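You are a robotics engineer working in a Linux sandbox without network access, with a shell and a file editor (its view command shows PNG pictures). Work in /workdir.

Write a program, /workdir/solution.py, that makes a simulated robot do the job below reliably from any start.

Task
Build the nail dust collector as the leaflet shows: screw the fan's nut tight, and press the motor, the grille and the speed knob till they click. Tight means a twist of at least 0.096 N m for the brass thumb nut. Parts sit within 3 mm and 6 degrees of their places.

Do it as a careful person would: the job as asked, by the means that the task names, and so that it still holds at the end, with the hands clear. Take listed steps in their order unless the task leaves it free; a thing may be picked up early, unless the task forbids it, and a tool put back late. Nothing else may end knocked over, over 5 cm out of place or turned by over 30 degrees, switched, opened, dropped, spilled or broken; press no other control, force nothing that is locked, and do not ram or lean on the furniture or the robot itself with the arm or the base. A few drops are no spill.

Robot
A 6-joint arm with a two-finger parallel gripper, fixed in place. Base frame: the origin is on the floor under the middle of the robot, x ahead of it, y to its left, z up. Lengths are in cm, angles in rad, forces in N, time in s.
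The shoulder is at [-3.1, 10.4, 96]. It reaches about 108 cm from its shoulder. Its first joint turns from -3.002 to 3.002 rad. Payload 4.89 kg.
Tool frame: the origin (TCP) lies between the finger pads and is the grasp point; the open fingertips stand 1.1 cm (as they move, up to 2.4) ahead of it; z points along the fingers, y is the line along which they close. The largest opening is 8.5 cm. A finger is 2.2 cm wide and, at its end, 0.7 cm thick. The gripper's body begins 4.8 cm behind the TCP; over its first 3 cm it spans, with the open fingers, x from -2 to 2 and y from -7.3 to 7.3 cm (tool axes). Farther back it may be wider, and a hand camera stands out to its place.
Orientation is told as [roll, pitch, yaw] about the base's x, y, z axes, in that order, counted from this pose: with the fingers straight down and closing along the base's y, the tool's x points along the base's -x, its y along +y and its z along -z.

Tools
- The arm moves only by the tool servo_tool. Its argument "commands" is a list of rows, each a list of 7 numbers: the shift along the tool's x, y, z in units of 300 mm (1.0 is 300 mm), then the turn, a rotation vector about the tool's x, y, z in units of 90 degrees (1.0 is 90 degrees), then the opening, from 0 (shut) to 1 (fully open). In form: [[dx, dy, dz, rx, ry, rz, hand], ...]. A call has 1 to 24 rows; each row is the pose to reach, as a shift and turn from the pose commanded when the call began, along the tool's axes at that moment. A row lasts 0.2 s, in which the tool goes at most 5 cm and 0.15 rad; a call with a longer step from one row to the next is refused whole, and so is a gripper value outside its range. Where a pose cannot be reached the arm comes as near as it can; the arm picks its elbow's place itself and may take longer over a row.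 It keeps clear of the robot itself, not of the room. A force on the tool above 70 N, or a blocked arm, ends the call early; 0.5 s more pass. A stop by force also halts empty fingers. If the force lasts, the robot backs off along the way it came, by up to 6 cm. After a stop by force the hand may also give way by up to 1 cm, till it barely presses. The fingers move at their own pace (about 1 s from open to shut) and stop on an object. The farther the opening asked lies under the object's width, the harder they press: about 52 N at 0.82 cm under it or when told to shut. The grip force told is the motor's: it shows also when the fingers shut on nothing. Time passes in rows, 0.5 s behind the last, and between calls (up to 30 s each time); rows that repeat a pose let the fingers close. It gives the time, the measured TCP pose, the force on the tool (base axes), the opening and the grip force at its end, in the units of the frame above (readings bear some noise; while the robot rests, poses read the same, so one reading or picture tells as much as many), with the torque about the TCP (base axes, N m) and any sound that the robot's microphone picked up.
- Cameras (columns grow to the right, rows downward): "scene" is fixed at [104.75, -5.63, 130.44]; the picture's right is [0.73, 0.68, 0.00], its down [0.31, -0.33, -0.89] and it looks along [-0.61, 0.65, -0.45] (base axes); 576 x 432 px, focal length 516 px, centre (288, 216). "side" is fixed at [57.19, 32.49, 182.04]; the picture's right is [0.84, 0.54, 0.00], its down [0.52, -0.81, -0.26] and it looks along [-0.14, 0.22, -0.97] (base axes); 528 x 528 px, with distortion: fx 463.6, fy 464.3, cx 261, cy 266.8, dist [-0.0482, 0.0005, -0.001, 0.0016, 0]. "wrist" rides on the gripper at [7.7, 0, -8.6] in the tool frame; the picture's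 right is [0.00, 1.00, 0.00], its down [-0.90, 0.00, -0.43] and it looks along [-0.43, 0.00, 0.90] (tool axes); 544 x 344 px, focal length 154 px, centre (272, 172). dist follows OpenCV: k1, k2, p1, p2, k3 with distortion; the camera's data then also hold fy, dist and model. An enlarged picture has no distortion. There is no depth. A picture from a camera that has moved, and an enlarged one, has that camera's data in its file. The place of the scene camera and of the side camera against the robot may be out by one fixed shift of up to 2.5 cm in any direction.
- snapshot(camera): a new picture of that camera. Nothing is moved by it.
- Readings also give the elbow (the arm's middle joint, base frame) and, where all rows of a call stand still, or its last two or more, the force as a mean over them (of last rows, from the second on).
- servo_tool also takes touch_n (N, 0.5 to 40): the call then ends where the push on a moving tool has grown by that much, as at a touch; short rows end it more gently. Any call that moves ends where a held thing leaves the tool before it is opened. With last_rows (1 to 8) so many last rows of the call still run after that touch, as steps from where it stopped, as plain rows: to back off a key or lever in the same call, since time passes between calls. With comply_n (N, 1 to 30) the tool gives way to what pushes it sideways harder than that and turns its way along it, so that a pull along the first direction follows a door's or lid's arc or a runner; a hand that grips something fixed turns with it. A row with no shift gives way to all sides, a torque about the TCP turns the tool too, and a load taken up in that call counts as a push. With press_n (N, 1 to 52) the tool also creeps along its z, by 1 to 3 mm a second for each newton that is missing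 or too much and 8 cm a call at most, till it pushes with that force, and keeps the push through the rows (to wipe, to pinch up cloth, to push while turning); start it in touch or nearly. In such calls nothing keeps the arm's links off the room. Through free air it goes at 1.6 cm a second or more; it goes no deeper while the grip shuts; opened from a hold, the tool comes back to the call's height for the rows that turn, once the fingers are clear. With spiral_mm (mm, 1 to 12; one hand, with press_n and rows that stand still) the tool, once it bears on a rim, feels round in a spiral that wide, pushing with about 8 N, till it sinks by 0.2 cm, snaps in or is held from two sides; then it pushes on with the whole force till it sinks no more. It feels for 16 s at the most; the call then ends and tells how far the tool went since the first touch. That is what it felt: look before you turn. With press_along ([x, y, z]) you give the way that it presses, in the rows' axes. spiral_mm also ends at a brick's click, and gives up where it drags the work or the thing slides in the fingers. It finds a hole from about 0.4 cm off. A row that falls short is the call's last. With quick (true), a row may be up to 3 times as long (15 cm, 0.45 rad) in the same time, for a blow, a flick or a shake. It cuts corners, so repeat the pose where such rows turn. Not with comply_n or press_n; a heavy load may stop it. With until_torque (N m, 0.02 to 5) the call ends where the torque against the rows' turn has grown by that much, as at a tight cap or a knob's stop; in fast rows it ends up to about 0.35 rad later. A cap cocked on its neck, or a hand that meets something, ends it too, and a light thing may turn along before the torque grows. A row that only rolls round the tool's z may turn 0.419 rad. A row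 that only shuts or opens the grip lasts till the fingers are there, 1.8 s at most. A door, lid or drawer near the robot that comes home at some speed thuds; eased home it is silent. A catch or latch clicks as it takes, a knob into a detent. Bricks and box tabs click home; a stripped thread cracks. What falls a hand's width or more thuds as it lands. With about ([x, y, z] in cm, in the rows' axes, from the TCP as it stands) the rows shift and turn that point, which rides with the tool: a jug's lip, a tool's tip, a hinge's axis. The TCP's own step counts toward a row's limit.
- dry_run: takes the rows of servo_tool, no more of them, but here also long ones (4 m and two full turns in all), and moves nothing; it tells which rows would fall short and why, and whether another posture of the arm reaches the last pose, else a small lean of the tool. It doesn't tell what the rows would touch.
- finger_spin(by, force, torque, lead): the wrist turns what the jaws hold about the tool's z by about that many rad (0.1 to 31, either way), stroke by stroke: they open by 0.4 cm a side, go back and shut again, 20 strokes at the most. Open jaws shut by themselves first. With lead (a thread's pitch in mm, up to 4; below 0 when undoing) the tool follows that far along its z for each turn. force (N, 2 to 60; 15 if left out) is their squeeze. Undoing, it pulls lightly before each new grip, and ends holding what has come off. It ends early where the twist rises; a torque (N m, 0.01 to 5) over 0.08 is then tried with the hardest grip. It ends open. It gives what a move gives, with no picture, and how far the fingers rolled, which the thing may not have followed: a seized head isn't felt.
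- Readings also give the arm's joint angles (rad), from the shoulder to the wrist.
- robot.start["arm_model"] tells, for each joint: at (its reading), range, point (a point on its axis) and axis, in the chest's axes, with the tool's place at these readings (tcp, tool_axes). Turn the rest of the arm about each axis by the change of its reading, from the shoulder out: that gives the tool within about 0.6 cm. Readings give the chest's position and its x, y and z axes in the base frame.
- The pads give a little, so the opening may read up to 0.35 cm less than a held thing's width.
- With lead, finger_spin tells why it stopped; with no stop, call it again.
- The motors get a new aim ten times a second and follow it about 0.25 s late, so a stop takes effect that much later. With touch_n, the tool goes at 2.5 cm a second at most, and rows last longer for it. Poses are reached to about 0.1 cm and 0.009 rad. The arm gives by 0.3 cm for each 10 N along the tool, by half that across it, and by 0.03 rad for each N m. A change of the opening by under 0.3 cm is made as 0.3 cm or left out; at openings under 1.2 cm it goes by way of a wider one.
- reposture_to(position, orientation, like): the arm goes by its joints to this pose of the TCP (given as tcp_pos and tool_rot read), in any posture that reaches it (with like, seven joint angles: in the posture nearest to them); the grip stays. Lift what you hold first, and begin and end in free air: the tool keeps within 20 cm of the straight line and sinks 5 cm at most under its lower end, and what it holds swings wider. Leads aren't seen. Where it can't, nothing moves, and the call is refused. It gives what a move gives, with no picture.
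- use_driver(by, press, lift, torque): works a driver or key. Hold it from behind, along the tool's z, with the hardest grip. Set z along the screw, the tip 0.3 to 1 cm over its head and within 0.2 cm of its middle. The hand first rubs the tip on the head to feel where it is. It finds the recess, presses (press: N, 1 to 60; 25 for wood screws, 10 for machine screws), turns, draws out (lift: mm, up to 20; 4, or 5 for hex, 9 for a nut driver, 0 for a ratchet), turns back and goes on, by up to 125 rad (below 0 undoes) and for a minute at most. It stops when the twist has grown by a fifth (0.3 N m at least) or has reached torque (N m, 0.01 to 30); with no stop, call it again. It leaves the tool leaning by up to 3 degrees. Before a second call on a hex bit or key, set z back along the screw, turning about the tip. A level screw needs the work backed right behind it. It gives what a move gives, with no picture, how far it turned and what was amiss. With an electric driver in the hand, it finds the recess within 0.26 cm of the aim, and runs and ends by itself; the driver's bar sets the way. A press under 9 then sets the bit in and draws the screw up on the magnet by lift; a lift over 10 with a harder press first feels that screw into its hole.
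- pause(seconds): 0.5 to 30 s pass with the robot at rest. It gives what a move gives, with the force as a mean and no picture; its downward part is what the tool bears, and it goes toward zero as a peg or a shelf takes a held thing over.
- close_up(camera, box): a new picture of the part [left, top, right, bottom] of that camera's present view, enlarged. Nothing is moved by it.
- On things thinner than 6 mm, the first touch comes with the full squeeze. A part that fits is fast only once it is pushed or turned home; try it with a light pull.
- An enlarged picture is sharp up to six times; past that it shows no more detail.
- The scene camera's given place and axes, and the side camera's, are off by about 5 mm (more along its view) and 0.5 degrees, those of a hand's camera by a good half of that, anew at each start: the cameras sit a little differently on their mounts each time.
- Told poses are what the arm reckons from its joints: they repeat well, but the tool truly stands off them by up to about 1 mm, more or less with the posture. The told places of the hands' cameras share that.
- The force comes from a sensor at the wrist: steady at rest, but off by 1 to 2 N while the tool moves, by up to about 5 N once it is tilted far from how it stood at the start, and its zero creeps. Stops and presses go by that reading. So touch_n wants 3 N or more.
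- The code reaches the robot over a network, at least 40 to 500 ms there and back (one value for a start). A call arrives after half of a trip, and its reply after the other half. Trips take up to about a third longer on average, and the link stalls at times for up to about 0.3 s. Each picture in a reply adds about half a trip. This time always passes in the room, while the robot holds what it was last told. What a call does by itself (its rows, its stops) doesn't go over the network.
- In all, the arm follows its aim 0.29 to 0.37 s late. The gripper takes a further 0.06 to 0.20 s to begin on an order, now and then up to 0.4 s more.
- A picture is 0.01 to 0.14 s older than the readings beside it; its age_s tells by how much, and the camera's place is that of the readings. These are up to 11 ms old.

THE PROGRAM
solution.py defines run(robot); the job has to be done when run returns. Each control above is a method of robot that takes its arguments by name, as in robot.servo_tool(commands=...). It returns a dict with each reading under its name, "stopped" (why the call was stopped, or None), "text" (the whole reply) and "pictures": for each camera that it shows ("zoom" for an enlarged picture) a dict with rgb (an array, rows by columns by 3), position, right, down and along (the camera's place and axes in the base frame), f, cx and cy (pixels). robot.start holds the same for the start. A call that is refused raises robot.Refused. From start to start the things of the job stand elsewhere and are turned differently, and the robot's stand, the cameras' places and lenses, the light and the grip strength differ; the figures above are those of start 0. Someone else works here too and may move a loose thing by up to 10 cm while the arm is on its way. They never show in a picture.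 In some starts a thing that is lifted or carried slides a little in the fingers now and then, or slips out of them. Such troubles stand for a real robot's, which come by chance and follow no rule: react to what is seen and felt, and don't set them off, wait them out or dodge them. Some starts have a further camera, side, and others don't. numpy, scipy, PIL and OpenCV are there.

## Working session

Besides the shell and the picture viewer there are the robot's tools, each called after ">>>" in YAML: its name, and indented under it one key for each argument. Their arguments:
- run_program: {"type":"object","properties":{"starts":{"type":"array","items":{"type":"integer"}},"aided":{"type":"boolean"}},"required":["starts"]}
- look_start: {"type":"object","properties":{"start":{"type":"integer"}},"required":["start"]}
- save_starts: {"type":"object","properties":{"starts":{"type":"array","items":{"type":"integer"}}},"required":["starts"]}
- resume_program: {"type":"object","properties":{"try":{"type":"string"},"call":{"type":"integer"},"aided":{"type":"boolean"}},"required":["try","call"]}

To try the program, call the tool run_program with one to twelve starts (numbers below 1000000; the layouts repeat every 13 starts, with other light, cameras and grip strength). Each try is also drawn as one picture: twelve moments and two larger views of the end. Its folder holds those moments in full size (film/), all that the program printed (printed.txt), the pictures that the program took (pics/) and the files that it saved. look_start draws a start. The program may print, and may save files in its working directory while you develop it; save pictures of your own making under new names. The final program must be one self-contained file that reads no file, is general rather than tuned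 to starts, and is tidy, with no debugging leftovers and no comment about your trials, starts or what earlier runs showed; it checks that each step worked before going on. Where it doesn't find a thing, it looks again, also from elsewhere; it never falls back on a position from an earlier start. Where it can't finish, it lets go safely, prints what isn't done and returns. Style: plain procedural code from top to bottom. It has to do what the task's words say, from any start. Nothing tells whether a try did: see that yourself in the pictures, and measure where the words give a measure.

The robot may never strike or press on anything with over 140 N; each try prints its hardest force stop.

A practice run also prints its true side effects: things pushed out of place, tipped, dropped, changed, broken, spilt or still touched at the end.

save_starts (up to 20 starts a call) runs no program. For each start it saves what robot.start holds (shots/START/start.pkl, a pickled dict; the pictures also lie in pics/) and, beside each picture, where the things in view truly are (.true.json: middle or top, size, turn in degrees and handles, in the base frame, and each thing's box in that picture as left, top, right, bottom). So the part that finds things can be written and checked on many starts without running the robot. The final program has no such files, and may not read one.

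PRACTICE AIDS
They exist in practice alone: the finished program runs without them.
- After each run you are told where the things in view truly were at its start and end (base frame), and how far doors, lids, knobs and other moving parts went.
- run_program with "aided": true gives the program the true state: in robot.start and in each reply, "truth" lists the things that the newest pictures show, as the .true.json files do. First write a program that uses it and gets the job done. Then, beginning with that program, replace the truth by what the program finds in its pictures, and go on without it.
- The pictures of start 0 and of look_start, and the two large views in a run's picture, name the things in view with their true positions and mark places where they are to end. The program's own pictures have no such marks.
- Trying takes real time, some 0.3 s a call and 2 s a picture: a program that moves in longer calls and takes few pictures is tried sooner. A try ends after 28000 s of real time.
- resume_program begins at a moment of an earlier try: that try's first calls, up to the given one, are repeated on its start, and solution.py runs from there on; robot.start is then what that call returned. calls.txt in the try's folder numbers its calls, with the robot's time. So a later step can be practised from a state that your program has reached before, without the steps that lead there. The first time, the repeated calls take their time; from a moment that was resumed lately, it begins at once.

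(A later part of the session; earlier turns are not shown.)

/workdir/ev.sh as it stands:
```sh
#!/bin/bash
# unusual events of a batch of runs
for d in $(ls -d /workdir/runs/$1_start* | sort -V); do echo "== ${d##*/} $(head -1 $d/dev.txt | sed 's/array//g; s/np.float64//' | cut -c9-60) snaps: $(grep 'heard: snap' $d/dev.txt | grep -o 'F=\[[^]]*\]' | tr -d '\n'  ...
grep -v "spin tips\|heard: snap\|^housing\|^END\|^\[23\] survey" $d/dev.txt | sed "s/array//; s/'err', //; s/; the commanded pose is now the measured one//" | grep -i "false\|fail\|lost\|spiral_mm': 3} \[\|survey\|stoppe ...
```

>>> run_program:
  starts: [65,66,67,68,69,70,71,72,73,74,75,76]

```text
start 65: the program ran to its end; ended at 592 s after 233 calls; force stops 0; side effects: none; picture: runs/031_start65/film.png
truly, at the start (base frame, cm): fan wheel middle [17.2, 53.7, 75.5], turned 59.0 degrees; finger guard middle [73.8, 74.2, 75.5], turned -142.0 degrees; pleated filter middle [26.1, 73.0, 76.0], turned -57.0 degrees; wrist pad middle [36.9, 51.1, 76.0], turned -148.0 degrees; fan motor middle [51.3, 45.2, 76.1], turned -123.0 degrees; brass thumb nut middle [57.7, 53.0, 75.3], turned 67.0 degrees; top grille middle [71.6, 51.8, 75.9], turned 50.0 degrees; speed knob middle [60.3, 66.6, 75.7], turned 89.0 degrees
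truly, at the end (base frame, cm): fan wheel middle [46.9, 70.8, 78.1], turned 44.0 degrees; finger guard middle [47.0, 70.7, 80.8], turned -142.0 degrees; pleated filter middle [47.0, 70.7, 81.6], turned -72.0 degrees; wrist pad middle [46.9, 61.4, 81.5], turned 180.0 degrees; fan motor middle [47.0, 70.7, 77.6], turned 179.0 degrees; brass thumb nut middle [47.0, 70.7, 79.4], turned 135.0 degrees; top grille middle [47.0, 70.7, 82.1], turned 65.0 degrees; speed knob middle [55.2, 75.7, 82.0], turned -46.0 degrees; dust collector housing middle [47.0, 68.4, 78.4], turned 0.0 degrees; brown parts board middle [47.0, 63.5, 74.4], turned 0.0 degrees; dust collector leaflet middle [35.9, 94.4, 87.3], turned -6.0 degrees
The dust collector is built. 232

start 66: the program ran to its end; ended at 620 s after 266 calls; force stops 0; side effects: none; picture: runs/031_start66/film.png
truly, at the start (base frame, cm): fan wheel middle [14.8, 65.3, 75.5], turned -13.0 degrees; finger guard middle [64.4, 84.1, 75.5], turned -112.0 degrees; pleated filter middle [22.9, 84.5, 76.0], turned -1.0 degrees; wrist pad middle [35.5, 62.3, 76.0], turned 3.0 degrees; fan motor middle [26.7, 71.8, 76.3], turned -145.0 degrees; brass thumb nut middle [55.3, 64.6, 75.3], turned 149.0 degrees; top grille middle [70.6, 64.9, 75.9], turned 97.0 degrees; speed knob middle [55.1, 69.8, 75.7], turned -155.0 degrees; dust collector housing middle [42.0, 78.4, 78.4], turned 0.0 degrees; brown parts board middle [42.0, 73.5, 74.4], turned 0.0 degrees
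truly, at the end (base frame, cm): fan wheel middle [42.1, 80.8, 78.1], turned -30.0 degrees; finger guard middle [42.1, 80.6, 80.8], turned -113.0 degrees; pleated filter middle [42.1, 80.7, 81.6], turned -1.0 degrees; wrist pad middle [42.0, 71.4, 81.5], turned 0.0 degrees; fan motor middle [42.1, 80.7, 77.6], turned 90.0 degrees; brass thumb nut middle [42.1, 80.7, 79.4], turned 102.0 degrees; top grille middle [42.1, 80.7, 82.1], turned 120.0 degrees; speed knob middle [50.3, 85.7, 82.0], turned 106.0 degrees; dust collector housing middle [42.1, 78.4, 78.4], turned 0.0 degrees; brown parts board middle [42.0, 73.5, 74.4], turned 0.0 degrees; dust collector leaflet middle [46.7, 105.9, 87.3], turned 2.0 degrees
The dust collector is built. 265

start 67: the program ran to its end; ended at 747 s after 266 calls; force stops 0; side effects: none; picture: runs/031_start67/film.png
truly, at the start (base frame, cm): fan wheel middle [15.5, 46.2, 75.6], turned -55.0 degrees; finger guard middle [68.2, 63.4, 75.5], turned -66.0 degrees; pleated filter middle [16.3, 64.4, 76.0], turned -172.0 degrees; wrist pad middle [33.1, 40.3, 76.0], turned -36.0 degrees; fan motor middle [30.7, 52.7, 76.3], turned 46.0 degrees; brass thumb nut middle [58.2, 45.3, 75.3], turned 160.0 degrees; top grille middle [74.6, 42.5, 75.9], turned 10.0 degrees; speed knob middle [57.4, 41.1, 75.7], turned 161.0 degrees; dust collector housing middle [47.0, 58.4, 78.4], turned 0.0 degrees; brown parts board middle [47.0, 53.5, 74.4], turned 0.0 degrees
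truly, at the end (base frame, cm): fan wheel middle [47.0, 60.8, 78.1], turned -6.0 degrees; finger guard middle [47.0, 60.7, 80.8], turned -51.0 degrees; pleated filter middle [47.0, 60.7, 81.6], turned 158.0 degrees; wrist pad middle [47.1, 51.4, 81.5], turned 0.0 degrees; fan motor middle [47.0, 60.7, 77.6], turned -90.0 degrees; brass thumb nut middle [47.0, 60.7, 79.4], turned 117.0 degrees; top grille middle [47.0, 60.7, 82.1], turned 105.0 degrees; speed knob middle [55.2, 65.7, 82.0], turned 179.0 degrees; dust collector housing middle [47.0, 58.4, 78.4], turned 0.0 degrees; brown parts board middle [47.0, 53.5, 74.4], turned 0.0 degrees; dust collector leaflet middle [52.1, 88.0, 87.3], turned 1.0 degrees
The dust collector is built. 265

start 68: the program ran to its end; ended at 646 s after 250 calls; force stops 0; side effects: none; picture: runs/031_start68/film.png
truly, at the start (base frame, cm): fan wheel middle [13.0, 51.6, 75.5], turned -6.0 degrees; finger guard middle [66.0, 66.5, 75.5], turned 0.0 degrees; pleated filter middle [13.7, 67.5, 76.0], turned 120.0 degrees; wrist pad middle [35.5, 47.3, 76.0], turned 3.0 degrees; fan motor middle [29.1, 61.9, 76.3], turned 63.0 degrees; brass thumb nut middle [44.5, 41.6, 74.5], turned 1.0 degrees; top grille middle [65.8, 50.7, 75.9], turned 0.0 degrees; speed knob middle [56.8, 58.0, 75.7], turned 0.0 degrees; bamboo tray middle [-31.0, 66.1, 75.1], turned 0.0 degrees
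truly, at the end (base frame, cm): fan wheel middle [42.1, 65.8, 78.1], turned -21.0 degrees; finger guard middle [42.1, 65.7, 80.8], turned 0.0 degrees; pleated filter middle [42.1, 65.7, 81.6], turned 90.0 degrees; wrist pad middle [42.0, 56.3, 81.5], turned 0.0 degrees; fan motor middle [42.0, 65.7, 77.6], turned 89.0 degrees; brass thumb nut middle [42.0, 65.7, 79.4], turned -45.0 degrees; top grille middle [42.0, 65.7, 82.1], turned 15.0 degrees; speed knob middle [50.2, 70.7, 82.0], turned 45.0 degrees; dust collector housing middle [42.0, 63.4, 78.4], turned 0.0 degrees; brown parts board middle [42.0, 58.5, 74.4], turned 0.0 degrees; dust collector leaflet middle [55.3, 87.4, 87.3], turned 5.0 degrees
The dust collector is built. 249

start 69: the program ran to its end; ended at 683 s after 250 calls; force stops 0; side effects: none; picture: runs/031_start69/film.png
truly, at the start (base frame, cm): fan wheel middle [16.7, 54.5, 75.5], turned 67.0 degrees; finger guard middle [66.5, 79.7, 75.5], turned 0.0 degrees; pleated filter middle [20.9, 79.7, 76.0], turned 160.0 degrees; wrist pad middle [35.5, 57.3, 76.0], turned 3.0 degrees; fan motor middle [48.6, 60.6, 76.3], turned 40.0 degrees; brass thumb nut middle [54.1, 54.1, 75.3], turned -121.0 degrees; top grille middle [71.0, 57.9, 75.8], turned 165.0 degrees; speed knob middle [55.7, 61.4, 75.7], turned 161.0 degrees
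truly, at the end (base frame, cm): fan wheel middle [41.8, 75.7, 78.1], turned 60.0 degrees; finger guard middle [42.0, 75.7, 80.8], turned 15.0 degrees; pleated filter middle [42.0, 75.7, 81.6], turned 145.0 degrees; wrist pad middle [41.9, 66.3, 81.5], turned 0.0 degrees; fan motor middle [42.0, 75.7, 77.6], turned -1.0 degrees; brass thumb nut middle [42.0, 75.7, 79.4], turned -104.0 degrees; top grille middle [42.0, 75.7, 82.1], turned -105.0 degrees; speed knob middle [50.2, 80.7, 82.0], turned -122.0 degrees; dust collector housing middle [42.0, 73.4, 78.4], turned 0.0 degrees; brown parts board middle [42.0, 68.5, 74.4], turned 0.0 degrees; dust collector leaflet middle [43.4, 101.0, 87.3], turned -4.0 degrees
The dust collector is built. 249

start 70: the program ran to its end; ended at 698 s after 244 calls; force stops 0; side effects: none; picture: runs/031_start70/film.png
truly, at the start (base frame, cm): fan wheel middle [15.3, 50.5, 75.5], turned -156.0 degrees; finger guard middle [71.0, 66.5, 75.5], turned 0.0 degrees; pleated filter middle [17.9, 74.9, 75.9], turned 101.0 degrees; wrist pad middle [40.1, 43.2, 76.0], turned -24.0 degrees; fan motor middle [32.6, 62.3, 76.3], turned 44.0 degrees; brass thumb nut middle [62.0, 43.5, 75.3], turned 54.0 degrees; top grille middle [76.3, 47.5, 75.8], turned 67.0 degrees; speed knob middle [62.8, 52.4, 75.7], turned 14.0 degrees; brown parts board middle [47.0, 58.5, 74.4], turned 0.0 degrees; dust collector housing middle [47.0, 63.4, 78.4], turned 0.0 degrees
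truly, at the end (base frame, cm): fan wheel middle [47.1, 65.6, 78.1], turned -111.0 degrees; finger guard middle [47.0, 65.7, 80.8], turned 0.0 degrees; pleated filter middle [47.1, 65.7, 81.6], turned 53.0 degrees; wrist pad middle [47.0, 56.4, 81.5], turned 0.0 degrees; fan motor middle [47.0, 65.7, 77.6], turned 89.0 degrees; brass thumb nut middle [47.0, 65.7, 79.4], turned 74.0 degrees; top grille middle [47.0, 65.7, 82.1], turned 135.0 degrees; speed knob middle [55.2, 70.7, 82.0], turned 45.0 degrees; dust collector housing middle [47.0, 63.4, 78.4], turned 0.0 degrees; brown parts board middle [47.0, 58.5, 74.4], turned 0.0 degrees; dust collector leaflet middle [49.4, 93.3, 87.3], turned -12.0 degrees
The dust collector is built. 243

start 71: the program ran to its end; ended at 641 s after 232 calls; force stops 0; side effects: none; picture: runs/031_start71/film.png
truly, at the start (base frame, cm): fan wheel middle [18.8, 45.5, 75.5], turned 50.0 degrees; finger guard middle [71.0, 66.5, 75.5], turned 0.0 degrees; pleated filter middle [22.6, 69.9, 76.0], turned 80.0 degrees; wrist pad middle [35.8, 46.0, 76.0], turned -157.0 degrees; fan motor middle [58.2, 48.0, 76.3], turned -79.0 degrees; brass thumb nut middle [57.0, 42.5, 75.1], turned 143.0 degrees; top grille middle [75.7, 48.7, 75.9], turned -38.0 degrees; speed knob middle [50.8, 46.2, 75.7], turned 115.0 degrees; brown parts board middle [47.0, 58.5, 74.4], turned 0.0 degrees; dust collector housing middle [47.0, 63.4, 78.4], turned 0.0 degrees
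truly, at the end (base frame, cm): fan wheel middle [47.0, 65.8, 78.1], turned 34.0 degrees; finger guard middle [47.0, 65.7, 80.8], turned 0.0 degrees; pleated filter middle [47.0, 65.7, 81.6], turned 65.0 degrees; wrist pad middle [47.0, 56.3, 81.5], turned 180.0 degrees; fan motor middle [47.0, 65.7, 77.6], turned 89.0 degrees; brass thumb nut middle [47.0, 65.7, 79.4], turned 90.0 degrees; top grille middle [47.0, 65.7, 82.1], turned -21.0 degrees; speed knob middle [55.2, 70.7, 82.0], turned 133.0 degrees; dust collector housing middle [47.0, 63.4, 78.4], turned 0.0 degrees; brown parts board middle [47.0, 58.5, 74.4], turned 0.0 degrees; dust collector leaflet middle [56.0, 91.6, 87.3], turned 3.0 degrees
The dust collector is built. 231

start 72: the program ran to its end; ended at 697 s after 248 calls; force stops 0; side effects: none; picture: runs/031_start72/film.png
truly, at the start (base frame, cm): fan wheel middle [24.2, 54.7, 75.5], turned 54.0 degrees; finger guard middle [71.0, 76.5, 75.5], turned 0.0 degrees; pleated filter middle [23.6, 79.3, 76.0], turned -150.0 degrees; wrist pad middle [43.1, 58.6, 76.0], turned 171.0 degrees; fan motor middle [54.6, 52.2, 75.6], turned -144.0 degrees; brass thumb nut middle [61.9, 60.5, 75.3], turned -7.0 degrees; top grille middle [75.3, 56.2, 75.8], turned 163.0 degrees; speed knob middle [61.8, 68.0, 75.7], turned 0.0 degrees
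truly, at the end (base frame, cm): fan wheel middle [46.9, 75.8, 78.1], turned 39.0 degrees; finger guard middle [47.1, 75.7, 80.8], turned 15.0 degrees; pleated filter middle [47.1, 75.7, 81.6], turned -165.0 degrees; wrist pad middle [47.1, 66.4, 81.5], turned -180.0 degrees; fan motor middle [47.0, 75.7, 77.6], turned -1.0 degrees; brass thumb nut middle [47.0, 75.7, 79.4], turned 45.0 degrees; top grille middle [47.0, 75.7, 82.1], turned -118.0 degrees; speed knob middle [55.3, 80.7, 82.0], turned 60.0 degrees; dust collector housing middle [47.0, 73.4, 78.4], turned 0.0 degrees; brown parts board middle [47.0, 68.5, 74.4], turned 0.0 degrees; dust collector leaflet middle [53.7, 101.5, 87.3], turned 4.0 degrees
The dust collector is built. 247

start 73: the program ran to its end; ended at 622 s after 248 calls; force stops 0; side effects: none; picture: runs/031_start73/film.png
truly, at the start (base frame, cm): fan wheel middle [15.8, 54.5, 75.5], turned 45.0 degrees; finger guard middle [76.2, 73.5, 75.5], turned 16.0 degrees; pleated filter middle [20.9, 78.8, 76.0], turned -89.0 degrees; wrist pad middle [40.5, 57.3, 76.0], turned 3.0 degrees; fan motor middle [57.1, 54.9, 76.3], turned 59.0 degrees; brass thumb nut middle [38.4, 52.3, 75.0], turned 26.0 degrees; top grille middle [73.7, 56.3, 75.9], turned -66.0 degrees; speed knob middle [51.0, 60.4, 75.7], turned 150.0 degrees
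truly, at the end (base frame, cm): fan wheel middle [46.8, 75.8, 78.1], turned 45.0 degrees; finger guard middle [47.0, 75.7, 80.8], turned 31.0 degrees; pleated filter middle [47.0, 75.7, 81.6], turned -104.0 degrees; wrist pad middle [47.0, 66.3, 81.5], turned 0.0 degrees; fan motor middle [47.0, 75.7, 77.6], turned 89.0 degrees; brass thumb nut middle [47.0, 75.7, 79.4], turned -3.0 degrees; top grille middle [47.0, 75.7, 82.1], turned 24.0 degrees; speed knob middle [55.2, 80.7, 82.0], turned 150.0 degrees; dust collector housing middle [47.0, 73.4, 78.4], turned 0.0 degrees; brown parts board middle [47.0, 68.5, 74.4], turned 0.0 degrees; dust collector leaflet middle [54.1, 101.6, 87.3], turned 7.0 degrees
The dust collector is built. 247

start 74: the program ran to its end; ended at 703 s after 255 calls; force stops 0; side effects: none; picture: runs/031_start74/film.png
truly, at the start (base frame, cm): fan wheel middle [27.9, 48.0, 75.5], turned -87.0 degrees; finger guard middle [82.9, 71.1, 75.5], turned -93.0 degrees; pleated filter middle [32.3, 68.4, 76.0], turned -38.0 degrees; wrist pad middle [42.2, 45.2, 76.0], turned -48.0 degrees; fan motor middle [66.4, 62.7, 76.3], turned -23.0 degrees; brass thumb nut middle [64.8, 44.7, 75.3], turned 113.0 degrees; top grille middle [81.8, 49.0, 75.9], turned 115.0 degrees; speed knob middle [52.2, 47.6, 75.7], turned 11.0 degrees
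truly, at the end (base frame, cm): fan wheel middle [52.1, 65.7, 78.1], turned -88.0 degrees; finger guard middle [52.0, 65.7, 80.8], turned -122.0 degrees; pleated filter middle [52.0, 65.7, 81.6], turned -53.0 degrees; wrist pad middle [52.0, 56.3, 81.5], turned 0.0 degrees; fan motor middle [52.0, 65.7, 77.6], turned 179.0 degrees; brass thumb nut middle [52.0, 65.7, 79.4], turned 136.0 degrees; top grille middle [52.0, 65.7, 82.1], turned 135.0 degrees; speed knob middle [60.2, 70.7, 82.0], turned 0.0 degrees; dust collector housing middle [52.0, 63.4, 78.4], turned 0.0 degrees; brown parts board middle [52.0, 58.5, 74.4], turned 0.0 degrees; dust collector leaflet middle [50.0, 91.2, 87.3], turned -9.0 degrees
The dust collector is built. 254

start 75: the program ran to its end; ended at 565 s after 232 calls; force stops 0; side effects: none; picture: runs/031_start75/film.png
truly, at the start (base frame, cm): fan wheel middle [27.6, 47.4, 75.5], turned -147.0 degrees; finger guard middle [81.0, 66.5, 75.5], turned 0.0 degrees; pleated filter middle [30.8, 72.5, 76.0], turned -85.0 degrees; wrist pad middle [52.8, 49.2, 76.0], turned -179.0 degrees; fan motor middle [65.5, 40.6, 76.1], turned -72.0 degrees; brass thumb nut middle [42.6, 46.8, 75.3], turned 70.0 degrees; top grille middle [84.1, 49.4, 75.9], turned 119.0 degrees; speed knob middle [72.7, 50.5, 75.7], turned -90.0 degrees
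truly, at the end (base frame, cm): fan wheel middle [57.0, 65.5, 78.1], turned 179.0 degrees; finger guard middle [57.0, 65.7, 80.8], turned 0.0 degrees; pleated filter middle [57.0, 65.7, 81.6], turned -100.0 degrees; wrist pad middle [57.0, 56.4, 81.5], turned 180.0 degrees; fan motor middle [57.0, 65.7, 77.6], turned -91.0 degrees; brass thumb nut middle [57.0, 65.7, 79.4], turned 96.0 degrees; top grille middle [57.0, 65.7, 82.1], turned 134.0 degrees; speed knob middle [65.2, 70.7, 82.0], turned -45.0 degrees; dust collector housing middle [57.0, 63.4, 78.4], turned 0.0 degrees; brown parts board middle [57.0, 58.5, 74.4], turned 0.0 degrees; dust collector leaflet middle [66.1, 90.3, 87.3], turned -11.0 degrees
The dust collector is built. 231

start 76: the program ran to its end; ended at 673 s after 249 calls; force stops 0; side effects: none; picture: runs/031_start76/film.png
truly, at the start (base frame, cm): fan wheel middle [25.5, 52.4, 75.5], turned 60.0 degrees; finger guard middle [76.0, 71.5, 75.5], turned 0.0 degrees; pleated filter middle [33.1, 75.1, 76.0], turned 16.0 degrees; wrist pad middle [43.7, 51.7, 76.0], turned 39.0 degrees; fan motor middle [65.1, 56.3, 76.3], turned -154.0 degrees; brass thumb nut middle [63.0, 47.5, 75.1], turned -159.0 degrees; top grille middle [75.8, 55.7, 75.9], turned 0.0 degrees; speed knob middle [66.8, 63.0, 75.7], turned 0.0 degrees; wrist cushion middle [-15.3, 65.9, 75.9], turned 2.0 degrees
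truly, at the end (base frame, cm): fan wheel middle [52.0, 70.8, 78.1], turned 44.0 degrees; finger guard middle [52.1, 70.7, 80.8], turned 0.0 degrees; pleated filter middle [52.1, 70.7, 81.6], turned 0.0 degrees; wrist pad middle [52.0, 61.4, 81.5], turned 0.0 degrees; fan motor middle [52.1, 70.7, 77.6], turned 89.0 degrees; brass thumb nut middle [52.1, 70.7, 79.4], turned 155.0 degrees; top grille middle [52.1, 70.7, 82.1], turned 15.0 degrees; speed knob middle [60.3, 75.7, 82.0], turned 45.0 degrees; dust collector housing middle [52.1, 68.4, 78.4], turned 0.0 degrees; brown parts board middle [52.0, 63.5, 74.4], turned 0.0 degrees; dust collector leaflet middle [60.2, 96.1, 87.3], turned -4.0 degrees
The dust collector is built. 248
```

```bash
cd /workdir && cat build.sh && wc -l src/*.py && ./ev.sh 031 160 12 | head -120
```

```text
#!/bin/bash
cd /workdir; cat src/*.py "$@" > solution.py; python3 -c "import ast;ast.parse(open('solution.py').read())"
   77 src/a_geometry.py
  175 src/b_models.py
  111 src/c_arm.py
  180 src/d_vision.py
  335 src/e_finding.py
  262 src/f_planning.py
  220 src/g_handling.py
  167 src/h_job.py
 1527 total
== 031_start65 (([46.996, 70.748, 80.967]), (0.0005), ([-0.053,  0. snaps: F=[ 0.9 1.2 30. ]F=[-1.2 1.8 29.7]F=[-1.3 3.6 28. ]
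  [74] pick FAILED preq 0.05 w 3.36
[78] nut look False q0.01 at [ 10.47 -18.35  -4.95] slant 1.89 
[84] survey3 nut #0 [ 15.17 -12.01  -6.15] 0.09
== 031_start66 (([42.052, 80.673, 80.947]), (-0.0012), ([ 0.079, -0 snaps: F=[-0.9 0.4 31.1]F=[ 0.6 2.6 28.9]F=[ 0.2 0.9 14.7]
    [51] servo15 {'touch_n': 12} e=[-0.02  0.01  5.59] a=0.007 F=[ 0.1 -0.2  0.2] w=0.0 stopped in row 4: the held thing left the tool
  [51] touch LOST [-0.01 -0.01  1.43] F [ 0.1 -0.2  0.2]
    [184] servo15  e=[ 20.03 -11.18  -2.59] a=0.183 F=[-0.1 -0.2 -0.3] w=0.2 stopped in row 6: the held thing left the tool
  [184] touch LOST [ 20.08 -11.17   0.71] F [-0.1 -0.2 -0.3]
  [220] pick FAILED preq 0.00 w 3.28
== 031_start67 (([47.017, 60.687, 80.977]), (0.0027), ([ 0.216,  0. snaps: F=[ 0.7 -1.3 16.3]F=[-3.6 -0.3 47.7]F=[-1.3 -1. 31.9]
  [29] pick FAILED preq 0.00 w 4.21
[33] motor look False q0.04 at [-14.78  -7.18  -1.27] slant 2.05 
[39] survey3 motor #0 [-24.25 -14.76  -5.93] 0.11
== 031_start68 (([42.056, 65.647, 80.967]), (0.001), ([ 0.204,  0.1 snaps: F=[-1.2 0.5 31.5]F=[-2.4 1.6 29.4]F=[-2.9 -0.9 32.2]
== 031_start69 (([42.   , 75.693, 80.947]), (-0.0042), ([ 0.168,  0 snaps: F=[-0.6 -0.5 31.2]F=[-0.3 1.6 29.6]F=[-1.7 1.5 16.3]
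  [97] press 7 {'spiral_mm': 3} [-0.12 -0.14 -3.59] F [0.1 0.2 5.7]
== 031_start70 (([46.977, 65.683, 80.967]), (-0.001), ([-0.107,  0. snaps: F=[ 0.2 -0.6 31.6]F=[ 0. 2.5 27.3]F=[-1.2 2.3 31.4]
    [50] servo18  e=[ 0.03 -0.06  0.02] a=0.003 F=[-3.4 -1.1  0.4] w=0.0 stopped in row 18: the held thing left the tool
  [50] touch LOST [-20.35 -15.63  -0.78] F [-3.4 -1.1  0.4]
== 031_start71 (([46.93 , 65.745, 80.867]), (0.0031), ([ 0.096, -0. snaps: F=[-0. 0.5 16.1]F=[-0.5 1. 46.8]F=[ 0.9 0.4 15.6]
== 031_start72 (([47.068, 75.681, 80.997]), (0.0037), ([-0.003,  0. snaps: F=[-1.3 -1.7 31.5]F=[ 0.5 2.5 28.8]F=[ 0.2 1.6 31.2]
== 031_start73 (([46.99 , 75.684, 81.007]), (-0.0002), ([-0.269,  0 snaps: F=[ 0.4 -0.2 30. ]F=[ 0.9 4.2 29.6]F=[ 0.8 1.1 16.4]
== 031_start74 (([52.06 , 65.625, 80.897]), (-0.004), ([-0.087, -0. snaps: F=[-0.8 0.6 29.5]F=[ 0.1 2.5 29.9]F=[-0. 3.3 27.7]
    [33] servo18  e=[16.41  1.42 -0.43] a=1.380 F=[ 0.8 -0.1  0.8] w=0.0 heard: thud | stopped in row 7: the held thing left the tool
  [33] touch LOST [ 7.9  -3.25  5.01] F [ 0.8 -0.1  0.8]
[38] motor look False q0.17 at [11.54 -0.27  0.54] slant 1.18 
[44] survey3 motor #0 [20.6   1.57 -5.88] 0.04
== 031_start75 (([56.968, 65.718, 80.977]), (-0.0033), ([-0.027,  0 snaps: F=[-0.9 -0.1 31.3]F=[-0.7 1.3 29. ]F=[-0.1 1.1 32. ]
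== 031_start76 (([52.031, 70.655, 80.867]), (-0.0089), ([ 0.141, -0 snaps: F=[-1.7 0.5 29. ]F=[-0.8 3.8 29. ]F=[-0.1 4.7 26.8]
```

```bash
cd /workdir && cat src/a_geometry.py src/b_models.py src/c_arm.py
```

```text
"""Builds the nail dust collector: motor, fan wheel, nut, guard, filter, grille, knob, wrist pad.

Lengths are in cm, angles in rad. A pose is a 4 x 4 matrix. Everything is measured with the hand
camera by fitting the edges of simple models to enlarged pictures.
"""
import itertools

import cv2
import numpy as np
from scipy.spatial.transform import Rotation


# ---------------------------------------------------------------- geometry

UP = np.array([0.0, 0.0, 1.0])
FINGERS_DOWN = np.diag([-1.0, 1.0, -1.0])


def rot(x=0.0, y=0.0, z=0.0):
    """Rotation matrix of a rotation vector."""
    return cv2.Rodrigues(np.array([x, y, z], float))[0]


def rotvec(matrix):
    return Rotation.from_matrix(matrix).as_rotvec()


def pose(position=(0, 0, 0), axes=np.eye(3)):
    result = np.eye(4)
    result[:3, :3], result[:3, 3] = axes, position
    return result


def inverse(frame):
    return pose(-frame[:3, 3] @ frame[:3, :3], frame[:3, :3].T)


def shifted(frame, shift):
    return pose(frame[:3, 3] + shift, frame[:3, :3])


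def out_of(frame, points):
    """Points given in a frame, as seen from outside it."""
    return np.asarray(points, float) @ frame[:3, :3].T + frame[:3, 3]


def into(frame, points):
    return (np.asarray(points, float) - frame[:3, 3]) @ frame[:3, :3]


def length(vectors):
    return np.sqrt((np.asarray(vectors, float) ** 2).sum(-1))


def unit(vectors):
    return vectors / np.maximum(length(vectors), 1e-9)[..., None]


def wrap(angle):
    return (angle + np.pi) % (2 * np.pi) - np.pi


def heading(angle):
    return np.array([np.cos(angle), np.sin(angle), 0.0])


def tilt_to(axis):
    """The rotation vector that turns the vertical into this axis by the shortest way."""
    sine = np.hypot(axis[0], axis[1])
    return np.array([-axis[1], axis[0], 0.0]) * np.arctan2(sine, axis[2]) / max(sine, 1e-9)


def slant(frame):
    """The angle between a frame's z and the vertical."""
    return np.arccos(np.clip(frame[2, 2], -1, 1))


# ---------------------------------------------------------------- models
# Colours are compared as (brightness, red against blue, purple against green), all logarithmic.
# The tone of an edge tells how the colour changes on the way out over it. ANY leaves that open,
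# and NONE marks an edge that does not show.

ANY, NONE = (0, 0, 0), (np.nan,) * 3
DARK, BLACK, BLUE, GREEN = (0.7, 0.7, 0), (1, 0, 0), (0, 1, 0), (0, 0.7, 0.7)
YELLOW, PINK, WHITE = (0, -1, 0), (0, 0, -1), (-1, 0, 0)


def edge_samples(points, along, out, face_a, face_b, tone, crease, rounding=0.0):
    """Rows of: place, direction, way out, the two faces that meet, tone as outline, tone as crease, rounding."""
    columns = [np.broadcast_to(column, np.shape(points)) for column in (along, out, face_a, face_b, tone, crease)]
    return np.hstack([points, *columns, np.full((len(points), 1), rounding)])


def circle(radius, z, centre=(0, 0)):
    count = int(18 + 8 * radius)
    angle = (np.arange(count) + 0.5) * 2 * np.pi / count
    out = np.stack([np.cos(angle), np.sin(angle), 0 * angle], 1)
    return radius * out + (*centre, z), np.cross(UP, out), out


def segment(start, end):
    start, end = np.array(start, float), np.array(end, float)
    count = int(3 + 3 * np.sqrt(length(end - start)))
    return start + np.linspace(0.12, 0.88, count)[:, None] * (end - start), unit(end - start)


def drum(radius, low, high, tone, centre=(0, 0), ends=(-1, 1)):
    """A solid cylinder along z, with the rims named in ends."""
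    edges = []
    for end in ends:
        points, along, out = circle(radius, high if end > 0 else low, centre)
        edges.append(edge_samples(points, along, out + end * UP, out, end * UP, tone, ANY))
    return {"edges": edges, "drums": [(radius, low, high, np.array(centre, float), tone)]}


def hoop(inner, outer, low, high, tone):
    """A slim ring along z, through which one can see."""
    edges = []
    for radius, side in ((inner, -1), (outer, 1)):
        for z, end in ((low, -1), (high, 1)):
            points, along, out = circle(radius, z)
            edges.append(edge_samples(points, along, side * out + end * UP, side * out, end * UP, tone, NONE))
    return {"edges": edges}


def block(low, high, tone):
    """A solid box between two corners."""
    corners, axes, edges = np.array([low, high], float), np.eye(3), []
    for i, j, k in ((0, 1, 2), (1, 2, 0), (2, 0, 1)):
        for a in (0, 1):
            for b in (0, 1):
                ends = corners.copy()
                ends[:, j], ends[:, k] = corners[a, j], corners[b, k]
                faces = (2 * a - 1) * axes[j], (2 * b - 1) * axes[k]
                edges.append(edge_samples(*segment(*ends), sum(faces), *faces, tone, ANY))
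    return {"edges": edges, "blocks": [corners]}


def rectangle(centre, half):
    """For each side of a level rectangle: its points, its direction and the way out."""
    for out in np.array([(1, 0, 0), (0, 1, 0), (-1, 0, 0), (0, -1, 0)]):
        middle, side = centre + out * (*half, 0), np.cross(UP, out) * (*half, 0)
        yield *segment(middle - side, middle + side), out


def cushion(half, height, rounding, tone):
    """A solid box whose upper edges are rounded."""
    core = np.subtract((*half, height), rounding)
    return {"edges": [edge_samples(points, along, out + UP, out, UP, tone, NONE, rounding)
                      for points, along, out in rectangle(core * UP, core[:2])],
            "blocks": [np.array([core * (-1, -1, 0), core])]}


def ring_mark(radius, z, tone):
    """A circle on a face that looks up."""
    return {"edges": [edge_samples(*circle(radius, z), UP, UP, tone, tone)]}


def band_mark(radius, low, high, tone):
    """A coloured band round a cylinder."""
    edges = []
    for z, way in ((low, -UP), (high, UP)):
        points, along, out = circle(radius, z)
        edges.append(edge_samples(points, along, way, out, out, tone, tone))
    return {"edges": edges}


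def frame_mark(centre, half, tone):
    """A rectangle on a face that looks up."""
    return {"edges": [edge_samples(points, along, out, UP, UP, tone, tone)
                      for points, along, out in rectangle(centre, half)]}


def hem_mark(half, z, tone, underside=False):
    """The lower edge of a colour on the sides of a box. With underside, the box ends there."""
    return {"edges": [edge_samples(points, along, out - UP if underside else -UP, out, -UP if underside else out,
                                   tone, ANY if underside else tone)
                      for points, along, out in rectangle(z * UP, half)]}


def model(*pieces):
    joined = {key: [item for piece in pieces for item in piece.get(key, [])]
              for key in ("edges", "drums", "blocks")}
    return {**joined, "edges": np.vstack(joined["edges"])}


# The housing's frame lies in the middle of the well on the top face, with the wrist pad toward -y.
HOUSING_BOX = np.array([(-10.15, -11.68, -6.2), (10.15, 7.12, 0.0)])
WELL_RADIUS, LEDGE_RADIUS, LEDGE, WELL_FLOOR = 6.19, 5.67, -0.84, -5.56
RECESS, RECESS_HALF = np.array([0.0, -9.33, 0.0]), (7.54, 1.74)
RECESS_BOX = RECESS + np.array([(-1, -1, -1), (1, 1, 99)]) * (*RECESS_HALF, 0.78)
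PIN, FLAT_SPOT = np.array([8.28, 5.05, 0.0]), np.array([-7.6, -5.0, 0.0])
PIN_BOX = PIN + np.array([(-0.3, -0.3, 0), (0.3, 0.3, 1)])
BOARD_BOX = np.array([(-31.5, -22.7, -7.0), (31.5, 8.3, -6.2)])
LEAFLET_FOOT = 16.5
HOUSING_TOP = [ring_mark(WELL_RADIUS, 0, BLACK), frame_mark(RECESS, RECESS_HALF, BLACK)]
HOUSING_FACE = model(*HOUSING_TOP, frame_mark((0, -2.28, 0), (10.15, 9.4), WHITE))
HOUSING = model(*HOUSING_TOP, ring_mark(LEDGE_RADIUS, LEDGE, WHITE),
                block((-1.91, -1.91, WELL_FLOOR), (1.91, 1.91, -5.0), BLACK))

# Each part's frame lies in the middle of its underside, with z along its axis.
MODELS = {
    "motor": model(block((-1.5, -1.5, 0), (1.5, 1.5, 0.7), DARK), drum(1.49, 0.7, 1.89, ANY, ends=(1,)),
                   band_mark(1.53, 1.03, 1.49, YELLOW), drum(0.39, 1.89, 3.56, ANY, ends=()),
                   drum(0.29, 3.56, 4.34, ANY, ends=(1,))),
    "wheel": model(hoop(5.05, 5.25, 0.38, 0.56, BLUE), drum(1.51, 0.65, 1.45, ANY, ends=(1,)),
                   ring_mark(0.42, 1.5, BLACK)),
    "nut": model(drum(1.13, 0.02, 1.02, YELLOW), ring_mark(0.41, 1.1, BLACK)),
    "guard": model(hoop(5.42, 6.01, 0.02, 0.24, ANY), hoop(3.3, 3.62, 0.02, 0.24, ANY),
                   drum(1.17, 0.25, 1.38, ANY, ends=(1,))),
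    "filter": model(drum(6.07, 0.5, 1.1, GREEN, ends=(1,)), ring_mark(5.68, 1.1, np.negative(GREEN)),
                    drum(1.72, 1.1, 2.35, GREEN, ends=(1,))),
    "grille": model(drum(6.64, 0.55, 0.92, PINK), ring_mark(5.79, 0.98, BLACK), drum(2.11, 1.1, 2.22, ANY, ends=(1,))),
    "knob": model(drum(1.07, 0, 1.85, DARK)),
    "pad": model(hem_mark((7.5, 1.69), 0, DARK, underside=True), hem_mark((7.5, 1.7), 0.9, PINK),
                 cushion((7.55, 1.7), 2.5, 0.55, PINK)),
}
DISCS = ("wheel", "guard", "filter", "grille")
KNOB_BORE = model(ring_mark(0.33, 1.85, BLACK))

# Name, half measures of the outline, height in all and at the rim; width at the grip and the lowest height for
# the fingertips; place in the housing's frame, the number of ways round that the part fits there, and how far
# it slides in.
COLUMNS = ("label", "half", "height", "rim", "width", "tips", "seat", "ways", "entry")
PARTS = {name: dict(zip(COLUMNS, row)) for name, row in {
    "motor": ("fan motor", (1.5, 1.5), 4.3, 1.0, 2.96, 0.88, (0, 0, WELL_FLOOR), 4, 0.6),
    "wheel": ("fan wheel", (5.25,), 1.5, 1.0, 2.88, 0.8, (0, 0, -3.7), 24, 2.45),
    "nut": ("thumb nut", (1.1,), 1.1, 1.1, 2.18, 0.22, (0, 0, -2.2), 24, 0.95),
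    "guard": ("finger guard", (6.0,), 1.5, 0.25, 2.4, 0.45, (0, 0, -0.85), 24, 0.85),
    "filter": ("filter", (6.07,), 2.4, 1.1, 3.4, 1.35, (0, 0, -0.55), 24, 0.6),
    "grille": ("grille", (6.6,), 2.2, 1.0, 4.2, 1.3, (0, 0, 0), 24, 1.2),
    "knob": ("speed knob", (1.05,), 1.9, 1.9, 2.1, 0.6, PIN, 24, 1.0),
    "pad": ("wrist pad", (7.5, 1.7), 2.5, 2.5, 3.4, 1.15, RECESS + RECESS_BOX[0] * UP, 2, 0.8),
}.items()}


def tip_reach(width):
    """How far the fingertips stand ahead of the TCP at this opening."""
    return np.sqrt(5.7 ** 2 - (width / 2 - 0.55) ** 2) - 3.25


def hand_model(width):
    """The parts of the gripper that the hand camera cannot see through."""
    half, tip = width / 2, tip_reach(width)
    pieces = [block((-2.1, -7.6, -15), (2.1, 7.6, -4.7), ANY)]
    for side in (1, -1):
        for inner, outer, end, depth in ((-0.1, 0.85, 0.05, 1.25), (0.5, 1.6, -0.6, 1.25), (-0.3, 3.2, -3.6, 1.5)):
            y = np.sort([side * (half + inner), side * (half + outer)])
            pieces.append(block((-depth, y[0], tip - 8), (depth, y[1], tip + end), ANY))
    return model(*pieces)


# ---------------------------------------------------------------- moving the arm

FULL_OPENING = 8.5


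def arm_lengths(arm_model, chest):
    """The arm's measures, from the axes of its joints."""
    points = np.array(arm_model["point"] + [arm_model["tcp"]]) + chest
    sideways = np.array(arm_model["axis"][1])
    spans = [points[j] - points[i] for i, j in ((1, 3), (3, 4), (5, 6))]
    upper, fore, wrist = (length(span - sideways * (span @ sideways)) for span in spans)
    hand = abs((points[7] - points[5]) @ np.array(arm_model["tool_axes"][2]))
    return {"base": points[0], "upper": upper, "fore": fore, "hand": hand,
            "wrist": abs(spans[2] @ np.array(arm_model["axis"][5])),
            "offset": (points[5] - points[0]) @ sideways}


def posture(job, tool):
    """How the arm stands at a tool pose: spare reach, the turn of the last joint, points of the wrist."""
    arm = job["arm"]
    wrist = tool[:3, 3] - arm["hand"] * tool[:3, 2]
    span = wrist - arm["base"]
    bearing = np.arctan2(span[1], span[0]) - np.arcsin(min(1, arm["offset"] / np.hypot(*span[:2])))
    sideways = heading(bearing + np.pi / 2)
    across = np.cross(tool[:3, 2], sideways)
    outward = unit(across)
    knuckle = wrist - arm["wrist"] * outward
    fore_end = knuckle - arm["offset"] * sideways
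    roll = np.arctan2(tool[:3, 1] @ outward, -tool[:3, 0] @ outward)
    return {"spare": arm["upper"] + arm["fore"] - length(fore_end - arm["base"]), "roll": roll,
            "bearing": bearing, "bend": length(across), "links": np.array([wrist, knuckle, fore_end])}


def bearing_of(job, point):
    """The direction from the robot to a point."""
    span = point[:2] - job["arm"]["base"][:2]
    return np.arctan2(span[1], span[0])


def within_reach(job, tool, spare=1.0):
    """The pose, drawn in toward the robot as far as the arm's length requires."""
    inward = -heading(bearing_of(job, tool[:3, 3]))
    for _ in range(4):
        tool = shifted(tool, inward * max(0, spare - posture(job, tool)["spare"]))
    return tool


def record(job, reply):
    """Keeps what a reply tells about the hand, and counts by their sounds the catches that hold."""
    job["tool"] = pose(reply["tcp_pos"], Rotation.from_euler("xyz", reply["tool_rot"]).as_matrix() @ FINGERS_DOWN)
    job["width"] = reply["gripper_width"]
    heard = " ".join(line for line in reply["text"].splitlines() if line.startswith("heard"))
    job["catches"] += ("snap" in heard or "click" in heard) - ("pop" in heard)
    return reply


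def send(job, poses, **options):
    """Leads the tool through poses, reckoned from where it stands, with the opening in job["grip"]."""
    back = inverse(job["tool"])
    rows = []
    for step in poses:
        step = back @ step
        row = [*step[:3, 3] / 30, *rotvec(step[:3, :3]) / (np.pi / 2), min(1, job["grip"] / FULL_OPENING)]
        rows.append([float(value) for value in row])
    return record(job, job["robot"].servo_tool(commands=rows, **options))


def attitude(job, tool):
    """The tool's tilt and its yaw, counted so that the last joint stays within its range."""
    tilt = tilt_to(-tool[:3, 2])
    level = rot(*-tilt) @ tool[:3, :3] @ FINGERS_DOWN
    bearing = posture(job, tool)["bearing"]
    return np.array([tilt[0], tilt[1], bearing + wrap(np.arctan2(level[1, 0], level[0, 0]) - bearing)])


def path(job, stops, pace):
    """Poses a row apart that lead through the stops. The last step is short, so that the arm lands exactly."""
    poses, start = [], job["tool"]
    for stop in stops:
        first, last = attitude(job, start), attitude(job, stop)
        way, turn = length(stop[:3, 3] - start[:3, 3]), length(last[:2] - first[:2]) + abs(last[2] - first[2])
        count = max(1, int(np.ceil(max(way / pace, turn / 0.135))))
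        shares = list(np.arange(1, count + 1) / count)
        ending = 1 / max(way / 0.35, turn / 0.03, 1)
        if stop is stops[-1] and ending < 0.6 / count:
            shares.insert(-1, 1 - ending)
        for share in shares:
            tilt_x, tilt_y, yaw = first + share * (last - first)
            poses.append(pose(start[:3, 3] + share * (stop[:3, 3] - start[:3, 3]),
                              rot(tilt_x, tilt_y) @ rot(z=yaw) @ FINGERS_DOWN))
        start = stop
    return poses


def move(job, *stops, pace=3.5, **options):
    """Moves in straight lines through the stops. Tells whether it got there without being stopped."""
    poses = [within_reach(job, step, 0.2) for step in path(job, stops, pace)]
    while poses:
        count = len(poses) if len(poses) <= 21 else 18
        batch, poses = poses[:count], poses[count:]
        reply = send(job, batch, **options)
        if reply["stopped"] or "out of reach" in reply["text"]:
            return False
    return True


def set_grip(job, width):
    job["grip"] = width
    return send(job, [job["tool"]] * 3)
```

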